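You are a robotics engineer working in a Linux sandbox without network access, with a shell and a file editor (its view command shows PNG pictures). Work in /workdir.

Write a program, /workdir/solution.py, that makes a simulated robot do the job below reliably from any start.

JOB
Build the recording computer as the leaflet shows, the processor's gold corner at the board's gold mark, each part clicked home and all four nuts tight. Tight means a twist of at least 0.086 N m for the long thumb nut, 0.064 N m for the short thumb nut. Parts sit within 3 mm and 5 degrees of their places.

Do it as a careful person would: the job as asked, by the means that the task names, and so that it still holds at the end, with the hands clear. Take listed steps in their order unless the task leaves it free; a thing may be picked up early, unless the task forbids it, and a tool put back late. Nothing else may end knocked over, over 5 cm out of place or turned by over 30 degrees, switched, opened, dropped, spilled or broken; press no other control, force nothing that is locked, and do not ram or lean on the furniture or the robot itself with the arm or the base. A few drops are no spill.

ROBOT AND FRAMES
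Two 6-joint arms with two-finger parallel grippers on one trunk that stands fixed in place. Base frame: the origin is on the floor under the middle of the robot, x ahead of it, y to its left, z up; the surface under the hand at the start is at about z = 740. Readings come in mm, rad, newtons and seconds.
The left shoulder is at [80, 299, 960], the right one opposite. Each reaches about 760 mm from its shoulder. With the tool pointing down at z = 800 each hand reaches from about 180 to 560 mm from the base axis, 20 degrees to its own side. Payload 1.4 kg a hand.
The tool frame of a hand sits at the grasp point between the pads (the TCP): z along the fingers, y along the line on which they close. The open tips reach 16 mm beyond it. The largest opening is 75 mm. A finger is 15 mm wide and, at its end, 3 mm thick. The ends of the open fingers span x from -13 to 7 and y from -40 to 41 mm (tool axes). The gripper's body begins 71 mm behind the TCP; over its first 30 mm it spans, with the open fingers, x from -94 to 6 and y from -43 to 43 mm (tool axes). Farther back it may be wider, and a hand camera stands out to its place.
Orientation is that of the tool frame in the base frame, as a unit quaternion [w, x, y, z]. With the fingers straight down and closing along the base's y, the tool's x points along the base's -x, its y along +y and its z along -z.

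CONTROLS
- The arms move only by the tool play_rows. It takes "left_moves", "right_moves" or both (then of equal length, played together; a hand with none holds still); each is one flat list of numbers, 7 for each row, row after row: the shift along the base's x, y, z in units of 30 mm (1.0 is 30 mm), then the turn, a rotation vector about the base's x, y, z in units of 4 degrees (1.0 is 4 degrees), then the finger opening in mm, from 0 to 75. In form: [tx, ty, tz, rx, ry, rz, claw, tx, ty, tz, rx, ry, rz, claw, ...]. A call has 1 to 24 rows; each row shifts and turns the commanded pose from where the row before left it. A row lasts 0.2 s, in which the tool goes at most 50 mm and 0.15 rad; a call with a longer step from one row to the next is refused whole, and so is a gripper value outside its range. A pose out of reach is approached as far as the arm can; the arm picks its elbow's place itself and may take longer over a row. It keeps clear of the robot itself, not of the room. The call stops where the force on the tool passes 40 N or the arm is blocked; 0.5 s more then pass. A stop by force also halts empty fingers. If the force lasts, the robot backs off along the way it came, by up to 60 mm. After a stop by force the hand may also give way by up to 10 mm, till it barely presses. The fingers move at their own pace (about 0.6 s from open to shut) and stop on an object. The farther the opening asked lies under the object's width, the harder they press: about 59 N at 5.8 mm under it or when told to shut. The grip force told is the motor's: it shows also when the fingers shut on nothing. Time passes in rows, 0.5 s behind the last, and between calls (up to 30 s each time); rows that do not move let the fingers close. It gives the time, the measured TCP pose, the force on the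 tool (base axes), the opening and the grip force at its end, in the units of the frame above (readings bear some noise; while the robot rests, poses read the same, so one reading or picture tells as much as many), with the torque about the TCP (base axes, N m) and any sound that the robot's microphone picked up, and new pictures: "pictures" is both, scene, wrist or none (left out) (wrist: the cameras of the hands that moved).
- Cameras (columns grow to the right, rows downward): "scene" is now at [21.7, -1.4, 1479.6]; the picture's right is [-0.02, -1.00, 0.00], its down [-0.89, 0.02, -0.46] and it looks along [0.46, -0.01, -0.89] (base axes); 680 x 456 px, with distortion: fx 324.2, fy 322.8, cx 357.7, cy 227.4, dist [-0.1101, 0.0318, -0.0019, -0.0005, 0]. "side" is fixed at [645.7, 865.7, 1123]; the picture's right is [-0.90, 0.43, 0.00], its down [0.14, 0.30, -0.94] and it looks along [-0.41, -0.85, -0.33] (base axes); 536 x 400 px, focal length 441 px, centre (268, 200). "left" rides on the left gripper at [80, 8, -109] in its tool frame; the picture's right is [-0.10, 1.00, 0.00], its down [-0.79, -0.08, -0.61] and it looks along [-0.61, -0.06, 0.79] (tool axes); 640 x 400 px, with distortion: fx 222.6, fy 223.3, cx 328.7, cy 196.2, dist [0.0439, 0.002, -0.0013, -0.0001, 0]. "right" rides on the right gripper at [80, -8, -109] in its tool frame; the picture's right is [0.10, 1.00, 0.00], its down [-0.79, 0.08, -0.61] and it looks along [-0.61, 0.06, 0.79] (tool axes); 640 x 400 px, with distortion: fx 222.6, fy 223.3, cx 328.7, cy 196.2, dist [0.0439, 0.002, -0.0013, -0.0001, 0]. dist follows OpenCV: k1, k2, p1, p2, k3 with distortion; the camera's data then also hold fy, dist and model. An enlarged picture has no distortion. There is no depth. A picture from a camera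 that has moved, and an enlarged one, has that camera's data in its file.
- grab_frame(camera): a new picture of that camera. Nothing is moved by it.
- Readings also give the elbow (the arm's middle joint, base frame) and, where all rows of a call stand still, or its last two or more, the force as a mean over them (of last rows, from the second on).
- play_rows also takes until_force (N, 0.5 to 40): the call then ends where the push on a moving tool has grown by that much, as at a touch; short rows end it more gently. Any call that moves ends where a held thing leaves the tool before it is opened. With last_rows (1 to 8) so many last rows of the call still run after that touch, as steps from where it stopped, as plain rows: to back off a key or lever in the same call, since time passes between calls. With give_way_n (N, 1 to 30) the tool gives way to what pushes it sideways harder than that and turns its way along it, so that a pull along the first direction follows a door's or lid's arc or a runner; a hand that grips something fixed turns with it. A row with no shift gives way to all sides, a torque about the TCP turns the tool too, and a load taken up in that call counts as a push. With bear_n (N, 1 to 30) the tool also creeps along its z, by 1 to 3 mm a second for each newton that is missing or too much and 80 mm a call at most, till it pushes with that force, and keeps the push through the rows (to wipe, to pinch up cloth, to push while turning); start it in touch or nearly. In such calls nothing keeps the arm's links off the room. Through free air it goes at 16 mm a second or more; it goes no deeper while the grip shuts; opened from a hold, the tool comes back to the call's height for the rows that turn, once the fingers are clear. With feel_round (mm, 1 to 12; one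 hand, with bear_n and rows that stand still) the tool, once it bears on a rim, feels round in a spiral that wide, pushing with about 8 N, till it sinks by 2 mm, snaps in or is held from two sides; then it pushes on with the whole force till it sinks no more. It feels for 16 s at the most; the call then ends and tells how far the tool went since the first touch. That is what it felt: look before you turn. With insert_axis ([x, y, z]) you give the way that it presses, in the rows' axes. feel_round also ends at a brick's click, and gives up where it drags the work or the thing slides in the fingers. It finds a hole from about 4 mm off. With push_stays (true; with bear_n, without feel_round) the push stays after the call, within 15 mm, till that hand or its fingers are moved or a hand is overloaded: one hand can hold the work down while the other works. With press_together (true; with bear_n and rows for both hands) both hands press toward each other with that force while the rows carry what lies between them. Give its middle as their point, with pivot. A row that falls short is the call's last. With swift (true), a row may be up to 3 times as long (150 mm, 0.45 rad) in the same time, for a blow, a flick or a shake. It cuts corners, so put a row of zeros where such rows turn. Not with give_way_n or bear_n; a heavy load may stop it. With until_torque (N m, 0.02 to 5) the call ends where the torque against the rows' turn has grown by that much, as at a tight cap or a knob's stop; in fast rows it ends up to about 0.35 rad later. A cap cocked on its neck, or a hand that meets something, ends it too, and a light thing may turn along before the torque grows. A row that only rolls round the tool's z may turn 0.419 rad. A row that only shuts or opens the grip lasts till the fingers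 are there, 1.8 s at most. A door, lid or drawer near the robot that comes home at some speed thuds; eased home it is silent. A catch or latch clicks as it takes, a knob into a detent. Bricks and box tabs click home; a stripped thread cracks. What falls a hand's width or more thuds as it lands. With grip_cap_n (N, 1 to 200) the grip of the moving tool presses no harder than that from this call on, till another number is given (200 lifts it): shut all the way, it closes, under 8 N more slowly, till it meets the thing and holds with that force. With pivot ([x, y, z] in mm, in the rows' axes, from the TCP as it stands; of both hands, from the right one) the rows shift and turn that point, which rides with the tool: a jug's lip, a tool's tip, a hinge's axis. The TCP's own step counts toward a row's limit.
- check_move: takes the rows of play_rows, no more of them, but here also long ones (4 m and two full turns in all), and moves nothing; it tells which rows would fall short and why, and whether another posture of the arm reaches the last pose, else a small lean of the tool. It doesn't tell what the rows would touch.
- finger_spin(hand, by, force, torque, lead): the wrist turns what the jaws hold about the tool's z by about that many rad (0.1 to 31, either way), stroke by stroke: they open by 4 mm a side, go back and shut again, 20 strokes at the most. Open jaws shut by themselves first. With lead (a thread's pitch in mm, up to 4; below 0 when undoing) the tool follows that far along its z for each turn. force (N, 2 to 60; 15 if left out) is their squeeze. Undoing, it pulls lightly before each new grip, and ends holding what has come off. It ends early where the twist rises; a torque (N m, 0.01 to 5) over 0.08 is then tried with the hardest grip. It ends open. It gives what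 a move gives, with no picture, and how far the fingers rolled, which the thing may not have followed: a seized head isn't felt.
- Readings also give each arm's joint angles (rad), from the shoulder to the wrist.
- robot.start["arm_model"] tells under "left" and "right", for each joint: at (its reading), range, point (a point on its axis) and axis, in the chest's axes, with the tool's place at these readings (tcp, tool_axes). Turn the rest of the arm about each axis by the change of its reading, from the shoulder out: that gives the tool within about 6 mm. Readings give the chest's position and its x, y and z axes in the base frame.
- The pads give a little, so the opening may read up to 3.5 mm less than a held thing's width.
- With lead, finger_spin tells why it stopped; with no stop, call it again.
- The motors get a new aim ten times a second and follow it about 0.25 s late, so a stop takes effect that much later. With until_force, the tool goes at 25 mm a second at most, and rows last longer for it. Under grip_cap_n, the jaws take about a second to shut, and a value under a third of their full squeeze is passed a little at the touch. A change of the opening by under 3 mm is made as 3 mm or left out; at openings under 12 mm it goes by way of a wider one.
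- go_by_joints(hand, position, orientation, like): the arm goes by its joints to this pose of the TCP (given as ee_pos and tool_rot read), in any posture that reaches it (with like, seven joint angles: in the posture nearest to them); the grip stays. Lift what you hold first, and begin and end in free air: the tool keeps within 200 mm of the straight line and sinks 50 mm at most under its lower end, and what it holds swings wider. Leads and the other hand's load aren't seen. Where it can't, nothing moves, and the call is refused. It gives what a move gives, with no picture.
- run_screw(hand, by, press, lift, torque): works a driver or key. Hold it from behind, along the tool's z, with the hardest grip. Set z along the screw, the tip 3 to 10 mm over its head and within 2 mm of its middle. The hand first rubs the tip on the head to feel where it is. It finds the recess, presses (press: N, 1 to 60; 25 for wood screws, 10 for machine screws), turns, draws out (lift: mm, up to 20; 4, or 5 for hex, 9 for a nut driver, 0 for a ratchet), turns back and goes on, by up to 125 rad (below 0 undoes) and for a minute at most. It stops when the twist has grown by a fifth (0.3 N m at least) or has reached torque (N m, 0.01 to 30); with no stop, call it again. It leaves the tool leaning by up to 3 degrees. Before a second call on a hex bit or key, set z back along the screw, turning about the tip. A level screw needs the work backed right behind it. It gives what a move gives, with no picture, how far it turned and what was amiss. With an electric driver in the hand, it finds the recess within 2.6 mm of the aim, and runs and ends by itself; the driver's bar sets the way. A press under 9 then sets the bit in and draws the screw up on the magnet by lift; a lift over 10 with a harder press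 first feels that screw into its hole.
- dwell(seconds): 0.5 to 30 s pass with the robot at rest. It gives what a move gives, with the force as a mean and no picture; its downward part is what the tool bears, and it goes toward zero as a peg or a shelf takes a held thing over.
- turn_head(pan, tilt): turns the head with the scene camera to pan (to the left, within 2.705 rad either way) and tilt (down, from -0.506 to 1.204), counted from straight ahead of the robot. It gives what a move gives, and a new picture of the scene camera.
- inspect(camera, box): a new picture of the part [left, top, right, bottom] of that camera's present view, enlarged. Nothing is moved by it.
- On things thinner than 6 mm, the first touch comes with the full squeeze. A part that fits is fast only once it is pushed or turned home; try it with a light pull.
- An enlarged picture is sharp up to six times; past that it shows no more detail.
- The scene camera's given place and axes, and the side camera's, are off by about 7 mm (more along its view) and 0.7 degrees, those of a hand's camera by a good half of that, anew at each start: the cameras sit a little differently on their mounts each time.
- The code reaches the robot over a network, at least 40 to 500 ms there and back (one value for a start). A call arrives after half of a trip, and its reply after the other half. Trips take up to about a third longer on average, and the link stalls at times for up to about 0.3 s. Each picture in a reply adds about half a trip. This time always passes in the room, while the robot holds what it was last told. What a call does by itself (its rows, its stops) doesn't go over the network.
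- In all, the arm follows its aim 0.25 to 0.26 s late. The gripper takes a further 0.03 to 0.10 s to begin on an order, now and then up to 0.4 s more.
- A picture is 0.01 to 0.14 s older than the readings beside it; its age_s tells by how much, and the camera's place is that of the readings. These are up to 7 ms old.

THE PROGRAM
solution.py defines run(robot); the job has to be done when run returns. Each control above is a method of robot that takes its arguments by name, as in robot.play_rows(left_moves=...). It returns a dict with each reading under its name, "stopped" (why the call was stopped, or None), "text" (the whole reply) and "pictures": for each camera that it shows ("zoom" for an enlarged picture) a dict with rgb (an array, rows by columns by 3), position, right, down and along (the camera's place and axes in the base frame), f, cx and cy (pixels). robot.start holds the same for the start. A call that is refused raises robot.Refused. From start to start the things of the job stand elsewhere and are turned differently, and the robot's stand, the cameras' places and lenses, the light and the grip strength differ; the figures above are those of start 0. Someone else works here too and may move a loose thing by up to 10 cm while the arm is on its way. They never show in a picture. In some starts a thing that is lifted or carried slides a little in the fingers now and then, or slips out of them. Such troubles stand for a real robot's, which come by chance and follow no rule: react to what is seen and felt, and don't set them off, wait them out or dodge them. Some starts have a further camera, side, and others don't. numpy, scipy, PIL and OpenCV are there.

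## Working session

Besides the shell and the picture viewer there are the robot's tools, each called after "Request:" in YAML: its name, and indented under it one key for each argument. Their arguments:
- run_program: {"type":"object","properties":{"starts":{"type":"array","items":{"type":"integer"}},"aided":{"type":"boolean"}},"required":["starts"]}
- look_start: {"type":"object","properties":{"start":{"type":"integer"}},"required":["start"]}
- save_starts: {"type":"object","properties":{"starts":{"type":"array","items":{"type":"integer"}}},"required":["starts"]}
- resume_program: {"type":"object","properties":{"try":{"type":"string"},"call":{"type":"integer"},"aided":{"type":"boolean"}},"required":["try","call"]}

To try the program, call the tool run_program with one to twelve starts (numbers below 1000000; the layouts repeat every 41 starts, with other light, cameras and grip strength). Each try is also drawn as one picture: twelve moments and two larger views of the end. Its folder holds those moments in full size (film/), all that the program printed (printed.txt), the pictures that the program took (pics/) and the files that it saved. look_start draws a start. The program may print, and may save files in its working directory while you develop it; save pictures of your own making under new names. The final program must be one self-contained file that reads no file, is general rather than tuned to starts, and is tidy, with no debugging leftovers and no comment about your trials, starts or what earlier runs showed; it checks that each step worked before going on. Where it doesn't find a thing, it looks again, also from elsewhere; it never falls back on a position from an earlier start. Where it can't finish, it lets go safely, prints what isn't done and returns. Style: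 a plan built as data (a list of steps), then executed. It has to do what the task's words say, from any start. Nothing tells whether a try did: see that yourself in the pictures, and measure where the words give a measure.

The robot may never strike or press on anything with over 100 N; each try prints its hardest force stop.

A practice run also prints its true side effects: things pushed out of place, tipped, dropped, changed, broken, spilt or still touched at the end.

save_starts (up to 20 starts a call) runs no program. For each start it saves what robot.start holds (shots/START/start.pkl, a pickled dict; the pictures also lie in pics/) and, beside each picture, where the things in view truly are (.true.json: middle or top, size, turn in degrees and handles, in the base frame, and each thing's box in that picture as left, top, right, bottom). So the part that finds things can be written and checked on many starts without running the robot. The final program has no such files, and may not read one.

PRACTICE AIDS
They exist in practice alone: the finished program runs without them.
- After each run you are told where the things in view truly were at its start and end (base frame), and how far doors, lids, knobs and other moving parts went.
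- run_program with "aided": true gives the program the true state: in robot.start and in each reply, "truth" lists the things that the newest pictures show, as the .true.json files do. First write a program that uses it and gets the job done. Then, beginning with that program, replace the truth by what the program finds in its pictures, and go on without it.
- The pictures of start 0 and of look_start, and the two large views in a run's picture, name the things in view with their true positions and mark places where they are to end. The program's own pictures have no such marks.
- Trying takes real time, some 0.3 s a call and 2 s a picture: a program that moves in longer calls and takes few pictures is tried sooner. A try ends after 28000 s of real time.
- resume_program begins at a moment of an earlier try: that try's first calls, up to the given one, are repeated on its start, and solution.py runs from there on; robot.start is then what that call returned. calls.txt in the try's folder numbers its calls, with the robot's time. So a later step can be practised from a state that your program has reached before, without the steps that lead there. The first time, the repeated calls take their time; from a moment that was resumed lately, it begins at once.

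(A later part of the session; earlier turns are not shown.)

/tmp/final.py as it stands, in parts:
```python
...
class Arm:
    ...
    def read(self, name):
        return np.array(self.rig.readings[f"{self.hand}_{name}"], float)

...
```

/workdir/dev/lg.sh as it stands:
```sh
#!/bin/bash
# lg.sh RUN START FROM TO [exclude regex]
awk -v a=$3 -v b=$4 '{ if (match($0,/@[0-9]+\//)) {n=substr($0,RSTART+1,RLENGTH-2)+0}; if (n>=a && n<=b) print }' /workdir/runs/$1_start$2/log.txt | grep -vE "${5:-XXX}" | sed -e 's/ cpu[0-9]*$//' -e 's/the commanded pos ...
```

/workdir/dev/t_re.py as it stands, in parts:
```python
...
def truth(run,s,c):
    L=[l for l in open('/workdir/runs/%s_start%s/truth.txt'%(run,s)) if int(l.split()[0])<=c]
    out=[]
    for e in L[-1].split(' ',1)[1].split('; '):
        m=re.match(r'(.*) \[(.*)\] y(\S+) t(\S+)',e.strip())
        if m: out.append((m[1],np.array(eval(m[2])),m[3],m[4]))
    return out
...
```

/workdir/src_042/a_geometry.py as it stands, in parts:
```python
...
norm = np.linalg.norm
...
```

```bash
cd /workdir; cat src/g_planning.py; cat src/i_job.py
```

```text
from f_bench import *

HOVER = 30.0        # mm between a grasp and the pose from which it is approached
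CLEAR = 12.0        # mm by which a part has to be lifted to be clear of its rack or pin
ROOMY = 30.0        # mm that a travelling hand keeps from all things
TRUNK_GAP = 4.0
SURROUNDINGS = [(TABLE_TOP, np.eye(4)), TRUNK_BODY]
MEETING_PLACES = np.array([axes(*R.T, place) for place in ((360, 0, 960), (430, 0, 940))
                           for R in Rotation.random(1500, random_state=0).as_matrix()])


# ---------------------------------------------------------------- planning who takes a part how

def opening_for(grasp, gap=4.0):
    return min(75.0, grasp.width + 2 * gap)


def free_spots(bench, thing):
    """Places with room for a thing, well within what surely is table."""
    grid = np.array(list(itertools.product(np.arange(220, 600, 20), np.arange(-460, 461, 20), [TABLE + 8])))
    free = np.min([(apply(inv(T), grid) @ planes[:, :3].T + planes[:, 3]).max(1)
                   for shape, T in bench.bodies(thing) for planes, _, _ in shape.solids], 0)
    good = bench.on_table(grid, 10)
    good &= free > min(thing.kind.shape.ball()[1] + 18, 0.8 * free[good].max())
    chosen = set()
    for aim in ((330, -330), (330, 330), (260, 0), (300, -150), (300, 150), (420, -250), (420, 250), (430, -400)):
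        fault = norm(grid[good, :2] - aim, axis=1) - 2 * np.minimum(free[good], 90)
        chosen |= {tuple(grid[good][fault.argmin(), :2])} if good.any() else set()
    return sorted(chosen)


def viewpoint(bench, point, *but):
    """An arm and a pose from which its camera sees a point, or the things there, from close by; None if there is none."""
    options = [(arm, downward(yaw, tilt, point) @ shift(50, 0, -back), tilt + back / 400) for arm in bench.rig.arms
               for yaw in rad(np.arange(0, 360, 30)) for tilt in (0, 0.35, 0.7) for back in (125, 175)]
    options = [(fault - 3 * min(arm.calibration.room(T), 0.3), arm, T) for arm, T, fault in options if arm.calibration.room(T) > 0.08]
    obstacles, screens = bench.bodies() + SURROUNDINGS, [TRUNK_BODY] + (bench.bodies(*but) if but else [])
    return next(((arm, T) for _, arm, T in sorted(options, key=lambda option: option[0])
                 if clearance(arm.bodies(T, 75), obstacles, 25) > 20
                 and not hidden(screens, (T @ arm.mount)[:3, 3], np.array([point if but else point - 25 * X]))[0]), None)


@dataclass(eq=False)
class Stance:
    """An arm with a grasp on a part that is in some place."""
    arm: Arm
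    grasp: Grasp
    place: np.ndarray           # the part's pose
    likeness: np.ndarray        # the turn of the part in which the grasp is meant
    cost: float = 0.0
    in_air: bool = False
    lean: float = 0.0           # rad by which the tool leans across the part, until that is drawn out of its rack
    slant: float = 0.0          # by how much the way up bends away from the trunk, once the part is clear of its rest

    @property
    def square(self):
        """The tool's pose without the lean."""
        return self.place @ self.likeness @ self.grasp.pose

    @property
    def tool(self):
        return self.square @ about((0, 0, 12), turn(X * self.lean)) if self.lean else self.square

    @property
    def way(self):
        """The direction from which the tool comes and in which it goes."""
        return -self.tool[:3, 2] if self.in_air else Z

    def away(self, mm):
        return shift(*mm * self.way + self.slant * max(mm - CLEAR, 0) * X)

    def trunk_gap(self, top):
        return min(self.arm.trunk_gap(self.away(mm) @ self.tool) for mm in (0, CLEAR, 2 * CLEAR, top))

    def lift(self, kind):
        return min(lift_for(self.tool, (kind.shape, self.place), self.way), HOVER if self.in_air else 3 * HOVER)


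class Planner:
    """Finds stances that bring a part to its seat: take, put, and in between set down and take again, or hand over."""

    def __init__(self, bench, thing, seat, rise, spoiled=(), least=1.0):
        self.bench = bench
        self.thing = thing
        self.kind = thing.kind
        self.rise = rise
        self.spoiled = spoiled
        self.least = least          # the gap (mm) that the fingers have to keep
        self.obstacles = SURROUNDINGS + [other.body for other in bench.things if other is not thing and not (
            other.kind is PIN_BOARD and clearance([thing.body], [other.body], 0) < -4)]
        self.holds = list(itertools.product(bench.rig.arms, self.kind.grasps))
        self.places = {"start": thing.pose[None], "seat": seat[None], "air": MEETING_PLACES, "table": self.spots()}
        self.costs = functools.cache(self.costs)
        self.checked = functools.cache(self.checked)
        self.tipped = functools.cache(self.tipped)
        self.link = functools.cache(self.link)

    def spots(self):
        """Poses in which the part may be set down."""
        rests = [rest for rest in self.kind.rests if rest.height == 0 and self.kind not in (MEMORY, DRIVE)
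                 and (self.kind.folds == 0 or rest.down[2] < -0.99 or self.kind in (GRAPHICS, SOUND) and not rest.rare)]
        poses = [shift(*spot) @ self.kind.resting(rest, yaw) for spot in free_spots(self.bench, self.thing) for rest in rests
                 for yaw in rad(np.arange(0, 360 / ((self.kind.folds or 360) if abs(rest.down[2]) > 0.99 else 1), 30))]
        others = self.obstacles[len(SURROUNDINGS):]
        return np.array([T for T in poses if clearance([(self.kind.shape, T)], others, 12) > 10]).reshape(-1, 4, 4)

    def costs(self, hold, where):
        """What a hold costs in each place and likeness, going by reach and tilt alone."""
        arm, grasp = hold
        tools = self.places[where][:, None] @ (self.kind.likenesses[:1 if where == "air" else None] @ grasp.pose)
        room = arm.calibration.room(tools)
        if where == "air":
            room = np.minimum(room, arm.calibration.room(tools @ shift(z=-1.5 * HOVER)))
            cost = 3 * np.maximum(0.5 - room, 0) + np.maximum(tools[..., 2, 2], 0)
        else:
            room = np.minimum(room, arm.calibration.room(shift(z=HOVER + self.rise * (where == "seat")) @ tools) + 0.02)
            tilt = np.arccos(np.clip(-tools[..., 2, 2], -1, 1))
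            cost = 5 * np.maximum(0.2 - room, 0) + (0.7 if where != "seat" else 2.0 if self.kind.folds else 5.0) * tilt ** 2
            cost += 3 * abs(tools[..., 2, 1]) * (self.kind.folds == 0)
            low = (tools[..., 2, :3] @ np.vstack(PALM.corners).T).min(-1) + tools[..., 2, 3]
            room = np.where((tilt > 1.6) | (low < TABLE + 6), 0, room)
        return np.where(room > 0.04, cost, np.inf)

    def tightness(self, stance, rise=0.0, grace=0.0):
        """What the tight spots of a stance cost; infinite if the hand would keep less than the least gap."""
        gap, least, top = np.inf, self.least - grace, max(HOVER + rise, stance.lift(self.kind) + 0.4 * HOVER)
        trunk = stance.trunk_gap(top)
        if trunk < TRUNK_GAP + 1.2 * (least - 1) or stance.arm.calibration.room(stance.away(top) @ stance.tool) < 0.01 - grace / 50:
            return np.inf
        if rise:
            gap = clearance(finger_bodies(stance.tool, stance.grasp.width), self.obstacles, 5) + 0.5
        for mm in (0, 0.5 * HOVER, top):
            bodies = stance.arm.bodies(stance.away(mm) @ stance.tool, opening_for(stance.grasp, 3))
            gap = min(gap, clearance(bodies[:2], self.obstacles, 5) + (0.8 if mm == 0 else 0))
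            gap = min(gap, (clearance(bodies[2:], self.obstacles, 10) - 1.5) / 1.7) if gap >= least else gap
            if gap < least or stance.in_air and clearance(bodies + [(self.kind.shape, stance.place)], self.obstacles, 30) < 30:
                return np.inf
        return 1.5 / max(gap, 1) - 0.3 + 2 * max(1 - gap, 0) + (3 if rise else 0.7) * (1 - trunk / 30) ** 2

    def opening(self, stance):
        """The opening that leaves the fingers about as much room inside as outside."""
        gaps = {gap: clearance(finger_bodies(stance.tool, opening_for(stance.grasp, gap)), self.obstacles, 6) for gap in (7, 5.5, 4)}
        return opening_for(stance.grasp, next(gap for gap in gaps if gaps[gap] > min(gap - 2, gaps[4] - 0.3)))

    def blindness(self, stance):
        """What it costs that other things hide the part from the hand's camera."""
        wire = self.kind.shape.wire
        points = apply(stance.place, wire[np.linspace(0, len(wire) - 1, 60).astype(int)])
        points = points[points[:, 2] >= np.median(points[:, 2]) - 1]
        eye = (stance.away(0.7 * HOVER) @ stance.tool @ stance.arm.mount)[:3, 3]
        return 12 * max(hidden(self.obstacles[1:], eye, points).mean() - 0.3, 0) ** 2 / 0.49

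    def checked(self, hold, where, place, likeness):
        """The stance with all its costs, or None if it would touch something."""
        stance = Stance(*hold, self.places[where][place], self.kind.likenesses[likeness], in_air=where == "air")
        if where == "start" and self.kind is SOUND and self.thing.rest is SOUND.rests[0] and apply(hold[1].pose, 16 * Z)[2] > 51:
            while abs(stance.lean) < 0.2 and stance.arm.trunk_gap(stance.tool) < TRUNK_GAP + 2:
                stance.lean += 0.08 * np.sign(stance.square[0, 1])
        if where == "start" and stance.trunk_gap(1.4 * HOVER) < 20:
            stance.slant = 0.8
        stance.cost = self.costs(hold, where)[place, likeness] + self.tightness(stance, self.rise * (where == "seat"))
        stance.cost += 15 * abs(stance.lean)
        stance.cost += self.blindness(stance) if where in ("start", "table") and stance.cost < np.inf else 0
        stance.cost += 3 * sum(arm is stance.arm and max(apart(T, stance.tool)) < 12 for arm, T in self.spoiled) ** 2
        return stance if stance.cost < np.inf else None

    def ends(self, where, holds):
        """The best stance of each hold at the start or the seat, cheapest first."""
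        best = []
        for hold in holds:
            costs, stances = self.costs(hold, where)[0], []
            for likeness in np.argsort(costs)[:np.isfinite(costs).sum()]:
                if all(stance.cost > costs[likeness] + 0.1 for stance in stances):
                    stances += filter(None, [self.checked(hold, where, 0, likeness)])
            best += sorted(stances, key=lambda stance: stance.cost)[:1]
        return sorted(best, key=lambda stance: stance.cost + stance.grasp.cost)

    def set_down(self, giver, taker):
        """Stances in which one hold sets the part down and another takes it."""
        costs = [self.costs(hold, "table") for hold in (giver, taker)]
        total = costs[0].min(1, initial=np.inf) + costs[1].min(1, initial=np.inf)
        for place in np.argsort(total)[:min(8, np.isfinite(total).sum())]:
            pair = [next(filter(None, (self.checked(hold, "table", place, likeness)
                                       for likeness in np.argsort(cost[place])[:4] if cost[place, likeness] < np.inf)), None)
                    for hold, cost in zip((giver, taker), costs)]
            if all(pair):
                return 2.0 + pair[0].cost + pair[1].cost, pair

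    def tipped(self, hold):
        """A short nut may be let go tipped a little, and falls into its rest; so a hold may pass for these."""
        arm, grasp = hold
        turns = [about((0, 0, 12), turn(Y * rad(angle))) for angle in (-15, 15) if self.kind is SHORT_NUT]
        return [(arm, replace(grasp, pose=grasp.pose @ T)) for T in turns]

    def hand_over(self, giver, taker):
        """Stances in which one hand passes the part to the other."""
        options = []
        for likeness in self.kind.likenesses[::1 if self.kind.folds else 3]:
            hold = taker[0], Grasp(likeness @ taker[1].pose, taker[1].width, 0)
            hands = [hand_bodies(grasp.pose, opening_for(grasp, 6)) for _, grasp in (giver, hold)]
            gap = clearance([hands[0][2]], hands[1], 32) / 4
            gap = min(gap, clearance([hands[1][2]], hands[0][:2], 32) / 4) if gap > 3 else gap
            gap = min(gap, clearance(hands[0][:2], hands[1][:2], 8)) if gap > 3 else gap
            if gap > 3:
                total = (self.costs(giver, "air") + self.costs(hold, "air"))[:, 0]
                for place in np.argsort(total)[:min(3, np.isfinite(total).sum())]:
                    pair = [self.checked(one, "air", place, 0) for one in (giver, hold)]
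                    if all(pair) and clearance(*(s.arm.bodies(s.tool, 20)[2:] for s in pair), 20) > 12:
                        pair[1] = Stance(*taker, pair[1].place, likeness, pair[1].cost, True)
                        options.append((2.5 + 8 / gap + pair[0].cost + pair[1].cost, pair))
                        break
        return min(options, key=lambda option: option[0], default=None)

    def link(self, giver, taker):
        """The cheapest way, and its cost, for the part to pass from one hold to another."""
        options = [self.set_down(giver, taker)]
        options += [] if options[0] else [self.set_down(hold, taker) for hold in self.tipped(giver)]
        options += [self.hand_over(giver, taker)] if giver[0] is not taker[0] and self.kind is not SHORT_NUT else []
        return min(filter(None, options), key=lambda option: option[0], default=None)

    def route(self, holder=None):
        """The cost and the stances, in pairs for taking the part and for putting it; no stances if there is no way."""
        if holder:
            hold = holder, Grasp(inv(holder.hold), holder.grasped[2] + 1, 0)
            firsts, lasts = [Stance(*hold, self.thing.pose, np.eye(4))], self.ends("seat", self.holds + [hold])
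        else:
            firsts, lasts = self.ends("start", self.holds), self.ends("seat", self.holds)
        pairs = [(a.cost + a.grasp.cost + b.cost + 2 * b.grasp.cost, a, b) for a in firsts for b in lasts]
        pairs.sort(key=lambda entry: entry[0])
        cost, best = min(((cost, [a, b]) for cost, a, b in pairs if (a.arm, a.grasp) == (b.arm, b.grasp)),
                         key=lambda entry: entry[0], default=(np.inf, None))
        for count, (ends, a, b) in enumerate(pairs):
            if ends + 2.5 > cost or count > (300 if best else 1500):
                break
            link = self.link((a.arm, a.grasp), (b.arm, b.grasp))
            if link and ends + link[0] < cost:
                cost, best = ends + link[0], [a, *link[1], b]
        order = np.random.default_rng(0).random(len(self.holds)) + [grasp.cost for _, grasp in self.holds]
        groups = [[entry for entry in pairs if (entry[1].arm is entry[2].arm) == same][:48:12] for same in (True, False)]
        for count, (k, (ends, a, b)) in enumerate(itertools.product(np.argsort(order), groups[0] + groups[1])):
            if best and count > 2500:
                break
            one = ends + 7 < cost and self.link((a.arm, a.grasp), self.holds[k])
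            two = one and ends + one[0] + 3 < cost and self.link(self.holds[k], (b.arm, b.grasp))
            if two and ends + one[0] + two[0] < cost:
                cost, best = ends + one[0] + two[0], [a, *one[1], *two[1], b]
        return cost, best

    def stroke(self):
        """The stance from which a seated nut is best turned clockwise, and through what angle; None if there is none."""
        def longest(good):
            runs = [next(n for n in range(15) if n == 14 or not good((first - n) % 24)) for first in range(24)]
            return max(runs), int(np.argmax(runs))

        def roomy(hold):
            return hold[0].calibration.room(self.places["seat"] @ self.kind.likenesses @ hold[1].pose) > 0.1

        def worth(hold, run):
            return run - 3 * self.costs(hold, "seat")[0].min() - 10 * hold[1].cost - 5 * any(
                arm is hold[0] for arm, _ in self.spoiled)

        free = {hold: roomy(hold) & np.isfinite(self.costs(hold, "seat")[0]) for hold in self.holds}
        bounds = {hold: longest(lambda k: free[hold][k])[0] for hold in self.holds}
        best = -np.inf, None
        for hold in sorted((hold for hold in bounds if bounds[hold] > 2), key=lambda hold: -worth(hold, bounds[hold])):
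            if worth(hold, bounds[hold]) > best[0]:
                run, first = longest(lambda k: free[hold][k] and self.checked(hold, "seat", 0, k))
                if run > 2 and worth(hold, run) > best[0]:
                    best = worth(hold, run), (self.checked(hold, "seat", 0, first), rad(15) * (run - 1))
        return best[1]


# ---------------------------------------------------------------- planning the way of an arm

def find_way(arm, target, obstacles):
    """Joint angles along a way to the target that keeps more clear of all things the farther it is from its ends."""
    calibration, rng = arm.calibration, np.random.default_rng(0)
    first, last = calibration.q, calibration.joints(target)

    @functools.cache
    def place_and_gap(*q):
        T = calibration.true_pose(q=np.array(q))
        movers = arm.bodies(T) + ([(arm.held.kind.shape, T @ arm.hold)] if arm.held else [])
        gap = min(clearance(movers, obstacles + [TRUNK_BODY], ROOMY), 0.4 * clearance(movers, SURROUNDINGS[:1], ROOMY / 0.4))
        reckoned = clearance(hand_bodies(tool_pose(arm.side, np.array(q)), 75), [TRUNK_BODY], ROOMY / 2)
        return T[:3, 3], min(gap, 2 * reckoned, 3 * fold(arm.side, np.array(q), T))

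    def clear(q, roomy, rate):
        place, gap = place_and_gap(*q)
        ends = [place_and_gap(*end) for end in (first, last)]
        return gap >= min(roomy, *(min(0.7 * room, room) - 0.5 + rate * norm((place - end) * (1, 1, 0.15)) for end, room in ends))

    def stretch(a, b):
        count = max(1, math.ceil((abs(b - a) @ (450, 450, 350, 250, 200, 120)) / 45))
        return [a + (b - a) * k / count for k in range(1, count + 1)]

    def slowed(way):
        """The way with more steps where it is narrow."""
        counts = [1 + int(min(place_and_gap(*a)[1], place_and_gap(*b)[1]) < 16) for a, b in zip(way, way[1:])]
        return [a + (b - a) * (k + 1) / count for a, b, count in zip(way, way[1:], counts) for k in range(count)]

    backed = [T for end in (arm.pose, target) for mm in (40, 90, 150) for T in (shift(z=mm) @ end, end @ shift(z=-mm))]
    backed = [calibration.joints(T) for T in backed if calibration.room(T) > 0.02]
    for width, *need in ((0, ROOMY, 0.2), (0.2, ROOMY, 0.2), (0, 20, 0.1), (0.35, 20, 0.1), (0.2, 12, 0.05), (0.5, 12, 0.05), (0.3, 8, 0)):
        candidates = backed + [first + (last - first) * rng.random() + width * (rng.normal(size=6) - (0, 1, 0, 0, 0, 0))
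                               for _ in range(30 if width else 0)]
        nodes = [first, last] + [q for q in candidates if room_of(q) > 0.02 and tool_pose(arm.side, q)[0, 3] > 150 and clear(q, *need)]
        lengths = norm((np.array(nodes)[:, None] - nodes) * (3, 3, 2, 1, 1, 0.5), axis=2) + 0.2
        for _ in range(100):
            total, after = dijkstra(lengths, indices=1, return_predecessors=True)
            if np.isinf(total[0]):
                break
            chain = [0]
            while chain[-1] != 1:
                chain.append(after[chain[-1]])
            legs = list(zip(chain, chain[1:]))
            blocked = next(((a, b) for a, b in legs if not all(clear(q, *need) for q in stretch(nodes[a], nodes[b])[:-1])), None)
            if not blocked:
                return slowed([first] + [q for a, b in legs for q in stretch(nodes[a], nodes[b])])
            lengths[blocked] = lengths[blocked[::-1]] = np.inf
    raise Trouble(f"there is no clear way for the {arm.hand} arm")
from h_skills import *


# ---------------------------------------------------------------- the plan

@dataclass(eq=False)
class Step:
    name: str
    skill: callable
    kind: Kind = None
    seat: np.ndarray = None     # the part's final pose in the frame
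    rise: float = 0.0           # mm over its seat at which it first meets something
    clicks: bool = False
    thread: float = 0.0         # mm by which it is screwed down
    places: list = ()           # on the frame, that have to be within easy reach


PLAN = [
    Step("survey the table", Worker.look_round),
    Step("calibrate the hands", Worker.calibrate),
    Step("find the hidden parts", Worker.search),
    Step("seat the processor", Worker.fit, PROCESSOR, shift(0, 50, 30.9), 3.5),
    Step("seat the heat sink", Worker.fit, HEAT_SINK, shift(0, 50, 36.6), 17),
    *(Step(f"screw on long nut {n}", Worker.tighten, LONG_NUT, shift(x, y, 43.6), 13.7, thread=4.5)
      for n, (x, y) in enumerate(STUDS, 1)),
    Step("bring the frame into easy reach", Worker.draw, HEAT_SINK, places=MEMORY_SLOTS + CARD_PLACES + BAYS),
    Step("click in the fan", Worker.fit, FAN, shift(0, 50, 73), 5, True),
    *(Step(f"click in memory stick {n}", Worker.fit, MEMORY, shift(x, y, 26.5), 6, True)
      for n, (x, y) in enumerate(MEMORY_SLOTS, 1)),
    Step("click in the chip cooler", Worker.fit, CHIP_COOLER, shift(82, -82, 26.4), 5, True),
    Step("bring the cards' slots into easy reach", Worker.draw, HEAT_SINK, places=CARD_PLACES + BAYS),
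    Step("click in the graphics card", Worker.fit, GRAPHICS, shift(*POSTS[0], 29.9), 10, True),
    Step("click in the sound card", Worker.fit, SOUND, shift(*POSTS[1], 29.9), 10, True),
    *(Step(f"screw on short nut {n}", Worker.tighten, SHORT_NUT, shift(x, y, 92.8), 9.2, thread=4.2)
      for n, (x, y) in enumerate(POSTS, 1)),
    Step("bring the bays into easy reach", Worker.draw, HEAT_SINK, places=BAYS),
    *(Step(f"click in drive {n}", Worker.fit, DRIVE, shift(x, y, 13), 20, True)
      for n, (x, y) in enumerate(BAYS, 1)),
]
PARTS = [step.kind for step in PLAN if step.seat is not None]
TRIES = 10
TRIES = 6  # dev


def next_step(worker, left):
    """The next step; of like parts, the one that goes in farthest away, so that the others are not in its way."""
    like = list(itertools.takewhile(lambda step: (step.skill, step.kind) == (left[0].skill, left[0].kind), left))
    return like[0] if len(like) == 1 else max(like, key=lambda step: (worker.bench.frame.pose @ step.seat)[0, 3])


def carry_out(worker, step):
    """Does a step, and tries it again in another way when it goes wrong."""
    worker.spoiled, worker.setbacks, last = [], 0, None
    for _ in range(TRIES):
        if OVERTIME(worker.rig): raise Trouble("out of time")  # dev
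        try:
            if last:
                worker.recover(last)
            return step.skill(worker, step)
        except Trouble as trouble:
            LOG("TROUBLE", type(trouble).__name__, trouble)
            # final: print(f"Setback at '{step.name}': {trouble}.")
            last = trouble
    raise last


def withdraw(worker):
    """Puts down what is held and takes the hands clear."""
    for arm in sorted(worker.rig.arms, key=lambda arm: not arm.held):
        try:
            if arm.held:
                worker.lay_aside(arm)
            worker.park(arm)
        except Trouble as trouble:
            print(f"The {arm.hand} arm stays where it is: {trouble}.")


def run(robot):
    # final: worker, left = Worker(robot, PARTS), list(PLAN)
    worker, left = RESUME(robot, lambda spy: Worker(spy, PARTS), PLAN)  # dev
    try:
        while left:
            if OVERTIME(worker.rig): raise Trouble("out of time")  # dev
            step = next_step(worker, left)
            MARK((worker, [PLAN.index(step) for step in left]), step.name)
            try:  # dev
                carry_out(worker, step)  # dev
            except Trouble as trouble:  # dev
                print("FAILED", step.name, trouble)  # dev
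                failed = True  # dev
                LOG("FAILED", step.name)
                withdraw(worker)  # dev
            # final: carry_out(worker, step)
            left.remove(step)
    except Trouble as trouble:
        print(f"Given up: {trouble}. Not done: {', '.join(step.name for step in left)}.")
    withdraw(worker)
    if "failed" in locals(): return  # dev
    if not left:
        print("The computer is built.")
```

```bash
cd /workdir/dev; cat t_stk.py; W=170 ./lg.sh 042 83 540 640 | cut -c1-170 | head -120
```

```text
"""truth of the held stick at each 'lower' and 'press 9', relative to its seat, in frame axes"""
import sys,re,numpy as np
from t_re import truth
from b_models import MEMORY_SLOTS
def go(run,s):
    L=open('/workdir/runs/%s_start%s/log.txt'%(run,s)).read().splitlines(); step=None; out=[]
    end=truth(run,s,99999)
    for i,l in enumerate(L):
        if l.startswith('====='):
            m=re.search(r'stick (\d)',l); step=m and int(m[1])-1
            if m: print(s,l[:32])
        if step is None or not (l.startswith(' lower') or l.startswith('  press 12') or l.startswith('route')): continue
        if l.startswith('route'): print('  ',l[:50]); continue
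        c=int(re.search(r'@(\d+)',l)[1]); T=truth(run,s,c); f=[e for e in T if 'frame' in e[0]][0]; a=np.radians(float(f[2])); R=np.array([[np.cos(a),-np.sin(a)],[np.sin(a),np.cos(a)]])
        seated=[e for e in T if 'memory' in e[0] and abs(e[1][2]-786.3)<1 and np.linalg.norm(e[1][:2]-f[1][:2])<200]
        loc=lambda e:R.T@(e[1][:2]-f[1][:2])+(18,0)
        st=min((e for e in T if 'memory' in e[0]),key=lambda e:np.linalg.norm(loc(e)-MEMORY_SLOTS[step]))
        off=np.mean([min((loc(e)-q for q in MEMORY_SLOTS),key=np.linalg.norm) for e in seated if e is not st] or [[0,0]],0)
        d=loc(st)-MEMORY_SLOTS[step]-off
        print('     ' if 'lower' in l else ' ->',d.round(1),st[1][2]-786,'t'+st[3],'y%.0f'%((float(st[2])-float(f[2])+90)%180-90),end='' if 'lower' in l else '\n')
for a in sys.argv[1:]: go(*a.split(':')); print()
===== click in memory stick 2 @542/969
route 2.5 ['l30', 'l30'] @542/969
 travel left 24 [521. 334.5 818.4] tilt 30 @542/969
 look left 2.4 7 113 True [-0.0 -0.1 -0.0|-1.1 -0.8 0.1]
 sight memory stick [((0.79), (0.79))] 1 [-0. -0. -1.] 6.5 [-1.6 -0.0 -0.3|-0.5 -1.5 0.4]
 look left 1.0 5 99 True [-0.0 -0.2 -0.1|0.7 -0.3 0.8]
 sight memory stick [((0.79), (0.82))] 1 [-0. -0. -1.] 6.5 [0.1 -0.0 0.1|0.1 0.0 -0.1]
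 approach 23 20.6 [ 0.1 -0.6 1.5] [0.5 -0.1 0.0|0.1 0.4 -1.8]
 grip left 5.9 6.6 F [-0.2 -0.2 0. ] [-0.1 0.2 -0.0|-0.4 -0.2 -0.2] @554/990
 hold 0.80 0.79 [0.0 -0.4 -0.0|-1.4 0.1 0.4] [-0.0 -0.4 -0.0|-1.5 0.1 0.6]
 frame 0.78 [-0.0 -0.0 -0.0|-0.3 -0.0 0.0]
 travel left 34 [496.9 -43.9 838.7] tilt 29 @557/992
 look left 2.6 8 147 True [0.1 -0.1 -0.2|-1.3 -1.6 -0.5]
 views 0.75 [-0.1 0.0 -0.0|-0.3 -0.1 0.1]
 hold 0.79 0.79 [-0.2 -0.2 -0.0|-1.2 -0.0 0.5] [-0.2 -0.3 0.0|-1.3 -0.0 0.7]
 miss 9.63 [0.8 -0.0 0.1|-0.2 1.3 23.8]
 look left 1.5 5 109 True [0.1 0.1 0.1|1.7 2.4 -1.0]
 views 0.75 [-0.1 -0.0 -0.1|-0.4 -0.2 0.3]
 hold 0.79 0.80 [-0.3 -0.2 -0.0|-1.2 0.1 0.5] [-0.3 -0.3 -0.0|-1.3 0.1 0.6]
 miss 4.32 [0.2 -0.0 0.2|2.4 3.3 -2.2]
 look left 1.1 5 114 True [-0.2 -0.0 0.1|0.2 -0.5 0.4]
 views 0.75 [-0.1 0.1 -0.1|-0.1 0.0 0.2]
 hold 0.80 0.80 [-0.3 -0.2 0.1|-1.2 0.1 0.6] [-0.3 -0.2 0.0|-1.3 0.1 0.8]
 miss 1.31 [-0.1 -0.0 0.0|-0.7 -1.0 0.6]
 lower h 6.5 F [ 1. -0.1 0.2] [0.4 0.1 0.1] [-0.2 0.1 0.1|-0.2 -0.2 6.5] @584/1024
 press 3 [-4.6 5.1 1.6] [0.3 0.3 0. ] [-0.1 0.4 0.0|-1.2 0.0 4.5]
 press 6 [ 5.2 -4.7 6.4] [ 1.1 4.6 -0.1] [-0.3 -0.4 0.1|-0.1 -0.5 2.8]
 press 9 [-2.1 2.1 6. ] [ 0. 0.7 -0.1] [-0.1 -0.1 0.1|-0.8 -0.1 0.8]
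 press 12 [ 3.7 -2.1 11.8] [ 1.1 2.2 -0.1] [0.0 0.1 0.0|-1.2 0.2 -1.4]
 press 16 [-1.7 1.7 14. ] [-0.3 -2.9 -0.2] [0.3 0.3 0.1|-1.9 0.9 -3.1]
 press 20 [-0.8 1.3 18.2] [-1.1 -4. -0.5] [0.1 0.5 -0.0|-3.2 1.2 -5.1]
 press 24 [ 1.9 -0.9 24.4] [0.4 0.9 0. ] [0.3 0.7 -0.0|-4.6 2.5 -7.6]
 press 28 [ 2.7 -2.1 26.6] [ 0.6 2.2 -0.7] [0.4 1.2 -0.2|-6.3 3.0 -12.5]
 frame 0.79 [0.0 -0.0 -0.0|-0.4 -0.0 0.0]
 travel left 2 [496.8 -43.6 838.9] tilt 30 @595/1050
 look left 2.2 7 142 True [0.2 0.1 -0.1|0.3 1.2 -0.1]
 views 0.74 [-0.1 0.0 -0.1|-0.1 -0.1 0.0]
 hold 0.62 0.80 [-0.1 0.4 -0.0|-0.3 -0.1 -0.5] [-0.1 3.4 0.0|1.0 -0.0 -1.2] SLIP
 miss 11.18 [1.0 3.4 -0.0|-1.8 1.9 23.2]
 look left 1.8 5 88 True [-0.1 -0.1 -0.0|0.1 -0.8 -0.7]
 views 0.76 [-0.2 0.1 -0.1|-0.3 0.1 0.3]
 hold 0.81 0.82 [-0.1 0.0 0.1|-0.0 0.1 0.1] [-0.1 0.1 0.1|-0.0 0.1 0.2]
 miss 1.63 [0.4 -0.1 -0.1|0.5 -0.8 -2.5]
 lower h 4.8 F [-2.5 0.5 0. ] [-0.1 0.1 -0.4] [0.2 0.4 -0.1|-0.4 -0.1 4.8] @613/1066
 press 3 [ 4.1 -3.5 5.9] [0.9 4.3 0.2] [-0.2 0.1 -0.1|-1.0 0.1 3.7]
 press 6 [ 4.9 -4. 5.1] [1. 3.7 0. ] [-0.2 0.4 -0.3|-2.1 -0.2 1.4]
 press 9 [ 4.1 -2.8 9.7] [ 1.4 4.3 -0.4] [-0.1 0.2 -0.2|-1.7 0.0 -0.7]
 press 12 [ 3.3 -2.9 12.2] [1.1 4.2 0.6] [-0.0 0.5 -0.3|-3.0 0.3 -1.8]
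 press 16 [ 0.6 -0.6 17.3] [0.5 1.7 0.1] [0.1 1.0 -0.3|-4.3 0.7 -3.9]
 press 20 [ 1.2 -0.9 21.1] [ 1.1 3.6 -0.4] [0.2 1.1 -0.3|-6.1 2.5 -6.9]
 press 24 [ 1.7 -1.4 25.7] [ 1.3 3.2 -0.1] [0.3 1.2 -0.3|-6.4 2.8 -8.5]
 press 28 [ 2. -3.3 26.2] [1.1 3. 0.4] [0.7 1.7 -0.3|-7.9 4.3 -14.2]
 frame 0.80 [0.0 -0.0 -0.0|-0.4 -0.0 0.0]
 travel left 2 [496. -44.1 838. ] tilt 33 @624/1091
 look left 2.2 7 123 True [0.1 0.1 -0.0|0.6 0.8 -1.1]
 views 0.73 [-0.1 0.0 -0.1|-0.4 -0.0 0.2]
 hold 0.66 0.80 [-0.3 -0.1 -0.3|-2.5 -0.0 0.2] [-0.0 3.5 -0.1|1.0 -0.0 -1.4] SLIP
 miss 10.54 [0.7 3.3 0.1|-0.7 1.7 22.1]
 look left 1.8 5 81 True [0.0 0.0 -0.1|-0.1 -0.1 -0.5]
 views 0.75 [-0.2 0.0 -0.0|-0.3 -0.1 0.3]
 hold 0.78 0.77 [0.0 0.1 -0.0|0.0 0.0 0.2] [0.0 0.1 -0.0|0.0 -0.0 0.3]
 miss 1.08 [0.1 0.1 -0.1|-0.6 -0.5 -1.2]
 lower h 6.6 F [ 0.3 -0.1 -0.5] [ 0. 0.1 -0.2] [0.1 -0.3 0.0|0.2 -0.3 6.6] @638/1104
 press 3 [ 2.5 -2.9 2.2] [ 0.9 2.1 -0.1] [0.4 0.4 0.1|-2.5 1.7 4.1]
 press 6 [-1. 1.9 4.5] [0.7 2.3 0.4] [0.0 0.2 0.1|-1.7 0.9 2.4]
 press 9 [0.7 0.1 6.8] [0.5 3.8 0.2] [-0.2 1.0 -0.3|-4.8 0.9 -0.7]
 press 12 [ 4.5 -3.8 10. ] [0.3 3. 0.1] [0.1 0.6 -0.0|-2.9 1.4 -2.0]
 press 16 [-1.2 1.1 12.7] [-0.6 -2.2 0. ] [0.3 0.6 0.1|-3.2 2.6 -4.0]
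 press 20 [ 0.2 -0.5 17.7] [0.6 0. 0.3] [0.3 0.8 0.0|-4.7 3.3 -6.4]
 press 24 [ 2.1 -2.1 21.7] [1.3 2.7 0.1] [0.4 1.2 -0.1|-6.1 3.7 -8.5]
 press 28 [ 3. -3.5 24.4] [ 1.1 2.6 -0.7] [0.5 1.3 -0.1|-7.3 5.1 -12.5]
 frame 0.79 [0.0 -0.0 -0.0|-0.4 -0.0 0.0]
```

```bash
cd /workdir/dev; python - <<'E'
s=open('t_stk.py').read()
s=s.replace("""l.startswith('  press 12') or ""","")
open('t_stk.py','w').write(s.replace("end='' if 'lower' in l else '\\n')","[x[8:10] for x in L[i+1:i+9] if x.startswith('  press') and 'snap' in x][:1], 'call',c)"))
E
python t_stk.py 042:83 042:96 042:110 2>&1 | head -90; cat t_re.py | head -30; grep -n "memory" ../runs/042_start83/truth.txt | sed -n '1,3p' | cut -c1-400
```

```text
83 ===== click in memory stick 3 @4
   route 1.9 ['l15', 'l15'] @449/840 cpu108
      [-0.8 -1.5] 7.0 t0 y0 ['12'] call 486
83 ===== click in memory stick 1 @4
   route 2.1 ['l15', 'l15'] @498/911 cpu119
      [0.1 1.1] 6.0 t1 y0 ['12'] call 530
83 ===== click in memory stick 2 @5
   route 2.5 ['l30', 'l30'] @542/969 cpu132
      [ 0.7 -0. ] 7.0 t1 y0 [] call 584
      [-0.1 -1.2] 6.0 t1 y0 [] call 613
      [ 0.7 -0. ] 9.0 t1 y1 [] call 638
      [ 0.9 -1. ] 7.0 t1 y0 [] call 666
      [ 0.  -2.2] 7.0 t1 y0 [] call 694
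      [ 0.9 -1. ] 7.0 t1 y0 [] call 722
      [-1.  -2.3] 8.0 t1 y0 [] call 751
      [ 1. -2.] 7.0 t1 y0 [] call 777
   route 1.7 ['l53', 'l53'] @787/1329 cpu158
      [ 0.9 -1. ] 7.0 t1 y0 [] call 800
      [ 0.9 -1. ] 7.0 t0 y0 [] call 826
      [ 3.3 -3.7] 9.0 t2 y-1 [] call 858
      [ 4.2 -3.6] 12.0 t2 y-3 [] call 908
      [ 1.8 -8. ] 9.0 t1 y-1 [] call 913
   route 6.6 ['l9', 'la60', 'ra57', 'r45'] @966/1536 
   route 6.6 ['l9', 'la60', 'ra57', 'r45'] @1008/1607
      [-0.8 -3.3] 6.0 t0 y0 [] call 1043
      [ 0.1 -3.2] 5.0 t1 y0 [] call 1066
      [ 1.3 -4. ] 12.0 t5 y1 [] call 1105
      [-1.  -2.3] 12.0 t5 y0 [] call 1132
      [-1.8 -3.4] 12.0 t5 y0 [] call 1159
      [ 0.7 -0. ] 10.0 t5 y0 [] call 1185
      [-2.  -2.4] 12.0 t5 y0 [] call 1215
      [-0.7 -4.3] 12.0 t5 y0 [] call 1244
   route 2.3 ['r61', 'r61'] @1254/1991 cpu227
      [-3.2 -0.6] 12.0 t5 y1 [] call 1266
      [-2.  -2.4] 12.0 t5 y1 [] call 1290
      [ 0.9 -1. ] 10.0 t5 y1 [] call 1322
      [-0.2 -0.7] 11.0 t5 y0 [] call 1347
      [-0.1 -1.2] 11.0 t5 y0 [] call 1370
      [ 0.9 -1. ] 11.0 t5 y0 [] call 1397
      [ 0.  -2.2] 11.0 t5 y0 [] call 1420
      [ 0.1 -3.2] 13.0 t5 y0 [] call 1444
   route 5.0 ['r58', 'r58'] @1454/2295 cpu251
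      [ 0.  -2.2] 11.0 t5 y0 [] call 1470
      [ 0.9 -1. ] 11.0 t6 y0 [] call 1493
      [-1.  -2.3] 12.0 t6 y0 [] call 1517
      [-0.5 -2.2] 10.0 t3 y0 [] call 1543
      [-1.1 -5.3] 12.0 t5 y0 [] call 1571
      [-0.4 -3.2] 11.0 t5 y0 [] call 1599
      [-3.2 -4.6] 11.0 t4 y0 [] call 1627
      [ 0.5 -2.1] 11.0 t5 y0 [] call 1650
83 ===== click in memory stick 4 @1
   route 2.2 ['r8', 'r60'] @1667/2630 cpu279
      [-1.6 -3.3] 12.0 t5 y0 [] call 1683
      [ 0.2 -2.1] 10.0 t4 y0 [] call 1707
      [ 0.2 -2.1] 10.0 t5 y0 [] call 1730
      [ 0.3 -3.1] 9.0 t5 y-1 [] call 1753
      [-0.5 -4.2] 11.0 t5 y-1 [] call 1776
      [-0.4 -5.2] 12.0 t5 y0 [] call 1800
      [-2.5 -4.5] 11.0 t4 y-1 [] call 1831
      [-0.4 -5.2] 11.0 t4 y0 [] call 1861
   route 5.1 ['r59', 'r59'] @1871/2954 cpu306
      [ 0.3 -3.1] 10.0 t4 y0 [] call 1891
      [-0.5 -4.2] 11.0 t5 y-1 [] call 1915
      [ 0.  -0.7] 11.0 t5 y0 [] call 1944
      [ 0.  -0.7] 11.0 t5 y0 [] call 1967
      [-1.8 -5. ] 13.0 t5 y0 [] call 1996
      [-1.1 -2.9] 12.0 t5 y0 [] call 2029
      [-3.1 -3.2] 12.0 t5 y0 [] call 2059
      [-0.8 -4.9] 12.0 t4 y0 [] call 2086
   route 5.4 ['r57', 'ra59', 'la54', 'l45'] @2096/328
      [-1.  -3.9] 6.0 t1 y0 [] call 2131
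      [-1.1 -2.9] 7.0 t1 y0 [] call 2161
      [ 0.  -3.7] 7.0 t0 y0 [] call 2186
      [-0.1 -2.7] 7.0 t0 y0 [] call 2217
      [-1.  -3.9] 6.0 t1 y0 [] call 2242
      [ 2.7 -1.3] 7.0 t1 y0 [] call 2273
      [-1.1 -2.9] 5.0 t1 y-1 [] call 2299
      [ 9.4 -5.3] 12.0 t1 y-3 [] call 2326
      [  8.2 -10.5] 6.0 t2 y-4 [] call 2331

96 ===== click in memory stick 4 @6
   route 2.5 ['l30', 'l30'] @630/1108 cpu219
      [ 0.2 -1.8] 6.0 t1 y0 ['16'] call 664
96 ===== click in memory stick 2 @6
   route 2.2 ['l30', 'l30'] @677/1173 cpu231
      [-0.8 -1.3] 5.0 t1 y0 [] call 711
      [ 0.2 -1.5] 6.0 t1 y-1 [] call 735
      [-0.6 -0.3] 6.0 t1 y-1 [] call 764
      [-0.8 -1.3] 5.0 t1 y-1 [] call 792
      [ 0.  -2.5] 4.0 t2 y-1 [] call 813
"""t_re.py RUN:START:CALL ... : replays later surveys; compares with the truth"""
from replay import *
NAMES={'long nut':'long thumb nut','short nut':'short thumb nut','fan':'cooling fan'}
def truth(run,s,c):
    L=[l for l in open('/workdir/runs/%s_start%s/truth.txt'%(run,s)) if int(l.split()[0])<=c]
    out=[]
    for e in L[-1].split(' ',1)[1].split('; '):
        m=re.match(r'(.*) \[(.*)\] y(\S+) t(\S+)',e.strip())
        if m: out.append((m[1],np.array(eval(m[2])),m[3],m[4]))
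    return out
def restore(run,s,c):
    pic,things,lost,ghosts,frame,kinds,earlier=load('/workdir/runs/%s_start%s/d%04d_survey.pkl'%(run,s,c))
    pic.rgb=cv2.imdecode(pic.rgb,1)
    w,step=ck(run,int(s),c); b=w.bench
    b.things,b.lost,b.ghosts,b.frame=things,lost,ghosts,frame
    b.things=[t for t in b.things if t is b.frame or t.seat is not None or t.kind in (BRINK,LEAFLET) or clearance([t.body],[(FRAME_BULK,b.frame.pose)],0)>-5]
    for a in w.rig.arms: a.held=None
    b.later_view=lambda: pic
    return w,step,pic
def check(b,T):
    for t in b.things:
        if t.kind in b.kinds and t.seat is None:
            n=NAMES.get(t.kind.name,t.kind.name); c=[e for e in T if n.split()[0] in e[0] and ('nut' not in n or e[0]==n)]
            e=min(c,key=lambda e:norm(e[1]-t.middle),default=None)
            if e is None or norm(e[1]-t.middle)>14 or t.rest.rare: print('   ',t.kind.name,'%.2f'%t.score,t.middle.round(),t.rest.down.round(2),'truth',e and (e[1],e[2],e[3]),'BAD' if e is None or norm(e[1]-t.middle)>14 else '')
if __name__=='__main__':
    for a in sys.argv[1:]:
        run,s,c=a.split(':'); c=int(c); print('---',a); t0=time.time()
        w,step,pic=restore(run,s,c); b=w.bench; b.survey(); check(b,truth(run,s,c)); print('   %.0fs'%(time.time()-t0))
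    sheet(min(4,len(sys.argv)-1))
1:1 open computer frame [467.0, 14.0, 791.0] y-97.0 t0; processor [467.0, -239.0, 769.0] y-69.0 t0; heat sink [659.0, -497.0, 760.0] y-25.0 t0; long thumb nut [285.0, -72.0, 763.0] y-83.0 t0; long thumb nut [281.0, -157.0, 763.0] y118.0 t0; cooling fan [509.0, -460.0, 750.0] y74.0 t0; memory stick [523.0, 360.0, 766.0] y-89.0 t3; memory stick [524.0, 326.0, 766.0] y-89.0 t3; memory stick [525.0, 2
2:2 open computer frame [467.0, 14.0, 791.0] y-97.0 t0; processor [467.0, -239.0, 769.0] y-69.0 t0; heat sink [659.0, -497.0, 760.0] y-25.0 t0; long thumb nut [285.0, -72.0, 763.0] y-83.0 t0; long thumb nut [281.0, -157.0, 763.0] y118.0 t0; cooling fan [509.0, -460.0, 750.0] y74.0 t0; memory stick [523.0, 360.0, 766.0] y-89.0 t3; memory stick [524.0, 326.0, 766.0] y-89.0 t3; memory stick [525.0, 2
3:3 open computer frame [467.0, 14.0, 791.0] y-97.0 t0; processor [467.0, -239.0, 769.0] y-69.0 t0; heat sink [659.0, -497.0, 760.0] y-25.0 t0; long thumb nut [285.0, -72.0, 763.0] y-83.0 t0; long thumb nut [281.0, -157.0, 763.0] y118.0 t0; cooling fan [509.0, -460.0, 750.0] y74.0 t0; memory stick [523.0, 360.0, 766.0] y-89.0 t3; memory stick [524.0, 326.0, 766.0] y-89.0 t3; memory stick [525.0, 2
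```

```bash
cd /workdir; cat src/e_arm.py | sed -n '1,362p' | grep -n "def \|^class " ; sed -n '/def command_for/,/^    def [a-z_]*(/p' src/e_arm.py; grep -n "MEMORY" src/b_models.py
```

```text
17:def joint_places(side, q):
25:def tool_pose(side, q):
30:def joints_for(side, T):
45:def room_of(q):
53:def fold(side, q, T):
61:def gravity(side, q):
72:class Calibration:
82:    def __init__(self, side, q):
89:    def slip(self, q, state, torques=0):
96:    def true_pose(self, state=None, q=None):
102:    def bare_joints(self, T):
105:    def joints(self, T, torques=0):
110:    def room(self, T):
120:    def moved(self, q):
127:    def slopes(self, state, mount):
132:    def doubt(self, mount):
137:    def observe(self, mount, seen, cover):
154:def between(A, B, mm, angle):
161:class Arm:
164:    def __init__(self, rig, hand):
178:    def read(self, name):
182:    def reading(self):
186:    def width(self):
190:    def pose(self):
194:    def doubt(self):
197:    def bodies(self, T, opening=None):
205:    def screens(self):
210:    def trunk_gap(self, T):
214:    def update(self):
219:    def play(self, commands, opening=None, **options):
244:    def command_for(self, T, force=0):
253:    def follow(self, poses, opening=None, **options):
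257:    def go(self, T, pace=12.0, opening=None, **options):
261:    def settle(self, T, mm):
272:    def grip(self, opening, force=200):
275:    def has_hold(self):
279:    def picture(self, box, tool=None):
285:    def close_up(self, points, tool=None):
289:    def find_mount(self):
313:class Lens:
316:    def __init__(self, shot):
322:    def pixels(self, points):
328:    def box(self, points, margin):
336:class Rig:
339:    def __init__(self, robot):
346:    def ask(self, control, **arguments):
354:    def call(self, control, **arguments):
361:    def inspect(self, camera, box):
    def command_for(self, T, force=0):
        """The command under which the tool truly is at a pose while the plug of the held part pushes with a force."""
        torques = 0
        if np.any(force):
            q, plug = self.calibration.bare_joints(T), apply(self.hold, self.held.kind.plug)
            places = np.array([apply(tool_pose(self.side, q + step), plug) for step in 1e-3 * np.eye(7, 6)])
            torques = (places[:6] - places[6]) @ force
        return nudged(tool_pose(self.side, self.calibration.joints(T, torques) + GIVE * torques), self.trail)

    def follow(self, poses, opening=None, **options):
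64:MEMORY_SLOTS = [(x, 41.8) for x in (-82, 82, -104, 104)]
77:    for x, y in MEMORY_SLOTS:
299:MEMORY_RACK = block("memory rack", 132, 151, 14)
308:MEMORY = Kind("memory stick", memory_shape(), "red", 2, [Rest(-Z, 6.5, 3, level=X)] + tumbled(X),
```

```bash
cd /workdir/dev; sed -n '60,110p' ../src/b_models.py; sed -n '/def memory_shape/,/^def /p' ../src/b_models.py; sed -n 305,312p ../src/b_models.py; python - <<'E'
from t_re import truth
import numpy as np
for c in list(range(580,597))+list(range(612,626)):
    T=truth('042',83,c)
    f=[e for e in T if 'frame' in e[0]][0]
    st=min((e for e in T if 'memory' in e[0]),key=lambda e:np.linalg.norm(e[1][:2]-(497,-44)))
    print(c,f[1],f[2],st[1],st[2],st[3])
E
```

```text
# ---------------------------------------------------------------- the frame with its board; z = 0 is the table

BOARD_TOP = 26.4
MEMORY_SLOTS = [(x, 41.8) for x in (-82, 82, -104, 104)]
STUDS = [(x, 50) for x in (-52, 52)]
POSTS = [(-141, -58.2), (-141, -103.1)]
CARD_PLACES = POSTS + [(-80, -108)]
BAYS = [(145, 30), (173, 30)]


def frame_shape():
    shape = Shape(4.0).box((-156, 192), pm(130), (8.6, 12.6), foot=0.3).box(pm(122), pm(122), (24.8, BOARD_TOP), foot=0.3)

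    def socket(xs, ys, top):
        shape.box(xs, ys, (BOARD_TOP, top), foot=0.5)

    for x, y in MEMORY_SLOTS:
        socket(pm(3.47, x), pm(71, y), 32.4)
    socket((-110.5, -19.5), pm(4.04, -58), 37.4)
    socket((-110.5, -83), pm(4.04, -103), 37.4)
    socket(pm(14, 82), pm(14, -82), 31.4)
    socket(pm(23.5), pm(23.5, 50), 31.4)
    for x, y in itertools.product((-18.5, 18.5), (31.5, 68.5)):
        shape.box(pm(5, x), pm(5, y), (31.4, 34.4), 0, 0, 0)
    for x, y in STUDS:
        shape.rod(x, y, 3.6, (BOARD_TOP, 40), 0.3, 0.3, 0).rod(x, y, 2, (40, 57), 0.3, 0.3, 0)
    for x, y in POSTS:
        shape.rod(x, y, 4.6, (12.6, 91.3), 0.5, 0.3, 0).rod(x, y, 2, (91.3, 102), 0.5, 0.3, 0)
    for x, y in BAYS:
        shape.box(pm(8.1, x), pm(39.8, y), (12.6, 32.6))
    shape.box(pm(42), (84, 106), (BOARD_TOP, 37), 0, 0, 0)
    shape.paint("green", (-60, 60), (-115, -15), BOARD_TOP).paint("green", (-68, -30), (20, 80), BOARD_TOP, 3)
    return shape.paint("grey", (128, 186), (-124, -50), 12.6).paint("grey", (-152, -130), (-30, 124), 12.6)


FRAME_BULK = Shape(12.0).box((-156, 192), pm(130), (-40, 12.6)).box(pm(122), pm(122), (-40, BOARD_TOP))
FRAME_POSTS = Shape(12.0).rod(*POSTS[0], 9, (12.6, 102)).rod(*POSTS[1], 9, (12.6, 102))


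# ---------------------------------------------------------------- the parts; z = 0 is a part's lowest point

def processor_shape():
    shape = Shape(1.5).box(pm(20), pm(20), (0, 2), sides=0, foot=0.5).box(pm(19.1), pm(19.1), (2, 6.2), foot=0.3)
    shape.line((-5.1, -19.1, 6.2), (-19.1, -5.1, 6.2), 3)
    shape.dots("gold", [(x - 17, y - 17, 6.2) for x in (0, 2, 4, 6) for y in (0, 2, 4, 6) if x + y < 8])
    return shape.paint("grey", (-5, 16), (-5, 16), 6.2)


def heat_sink_shape():
    shape = Shape().box(pm(60), pm(9), (4, 7), sides=0, foot=0.3).box(pm(28), pm(28), (7, 36.1), top=0.3)
def memory_shape():
    shape = Shape(3.0).box(pm(3.3), pm(65.2), (6.8, 38.8)).box(pm(0.8), pm(66.7), (0, 6.8), 0, 0.3, 0.3)
    shape.rect(pm(2.4), pm(60), 39).paint("grey", 0, pm(56), 39, 12)
    for x, ys in itertools.product((-3.3, 3.3), ((-61, -25), (25, 61))):
        shape.paint("red", x, ys, (16, 35), 4)
    return shape


def card_shape(length, tongue):
                 [(axis, 56, upright(26, 33)) for axis in (X, Y)])
LONG_NUT = Kind("long nut", nut_shape(46, "grey"), "", 0, nut_rests(unit(X - 0.132 * Z)), [(Y, 20, upright(39))])
FAN = Kind("fan", fan_shape(), "blue", 4, [Rest(-Z)] + tumbled(X), [(X, 50, upright(15, 12, 6))])
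MEMORY = Kind("memory stick", memory_shape(), "red", 2, [Rest(-Z, 6.5, 3, level=X)] + tumbled(X),
              [(X, 6.6, [(0, y, z) for y in (0, 14, 35, 55) for z in (26, 32)]),
               (Z, 39, [(x, y, 19.5) for x in (1.8, -1.8) for y in (35, 0, -35)], 1)])
CHIP_COOLER = Kind("chip cooler", chip_cooler_shape(), "purple", 4, [Rest(-Z)] + tumbled(X), [(X, 36, upright(12, 15, 8))])
GRAPHICS = Kind("graphics card", graphics_shape(), "grey", 1, CARD_RESTS,
580 [467.  14. 791.] -98.0 [498. -53. 794.] -98.0 0
581 [467.  14. 791.] -98.0 [499. -53. 795.] -98.0 0
582 [467.  14. 791.] -98.0 [499. -55. 797.] -98.0 1
583 [467.  14. 791.] -98.0 [497. -54. 795.] -98.0 1
584 [467.  14. 791.] -98.0 [498. -55. 793.] -98.0 1
585 [467.  14. 791.] -98.0 [497. -54. 792.] -98.0 1
586 [467.  14. 791.] -98.0 [499. -54. 790.] -98.0 1
587 [467.  14. 791.] -98.0 [499. -54. 790.] -98.0 2
588 [467.  14. 791.] -98.0 [499. -54. 789.] -98.0 3
589 [467.  14. 791.] -98.0 [499. -54. 789.] -98.0 3
590 [467.  14. 791.] -98.0 [499. -54. 789.] -97.0 3
591 [467.  14. 791.] -98.0 [499. -54. 789.] -97.0 3
592 [467.  14. 791.] -98.0 [499. -54. 789.] -97.0 3
593 [467.  14. 791.] -98.0 [499. -54. 790.] -98.0 3
594 [467.  14. 791.] -98.0 [499. -55. 804.] -98.0 3
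595 [467.  14. 791.] -98.0 [499. -55. 804.] -98.0 3
596 [467.  14. 791.] -98.0 [497. -53. 818.] -98.0 4
612 [467.  14. 791.] -98.0 [498. -54. 796.] -98.0 1
613 [467.  14. 791.] -98.0 [497. -54. 792.] -98.0 1
614 [467.  14. 791.] -98.0 [497. -54. 792.] -98.0 1
615 [467.  14. 791.] -98.0 [496. -54. 790.] -98.0 3
616 [467.  14. 791.] -98.0 [497. -54. 789.] -98.0 3
617 [467.  14. 791.] -98.0 [497. -54. 789.] -98.0 3
618 [467.  14. 791.] -98.0 [497. -54. 789.] -98.0 3
619 [467.  14. 791.] -98.0 [497. -54. 789.] -97.0 3
620 [467.  14. 791.] -98.0 [497. -54. 789.] -98.0 3
621 [467.  14. 791.] -98.0 [497. -54. 789.] -98.0 3
622 [467.  14. 791.] -98.0 [497. -54. 790.] -98.0 4
623 [467.  14. 791.] -98.0 [497. -54. 803.] -98.0 4
624 [467.  14. 791.] -98.0 [497. -54. 803.] -98.0 4
625 [467.  14. 791.] -98.0 [497. -53. 818.] -98.0 4
```

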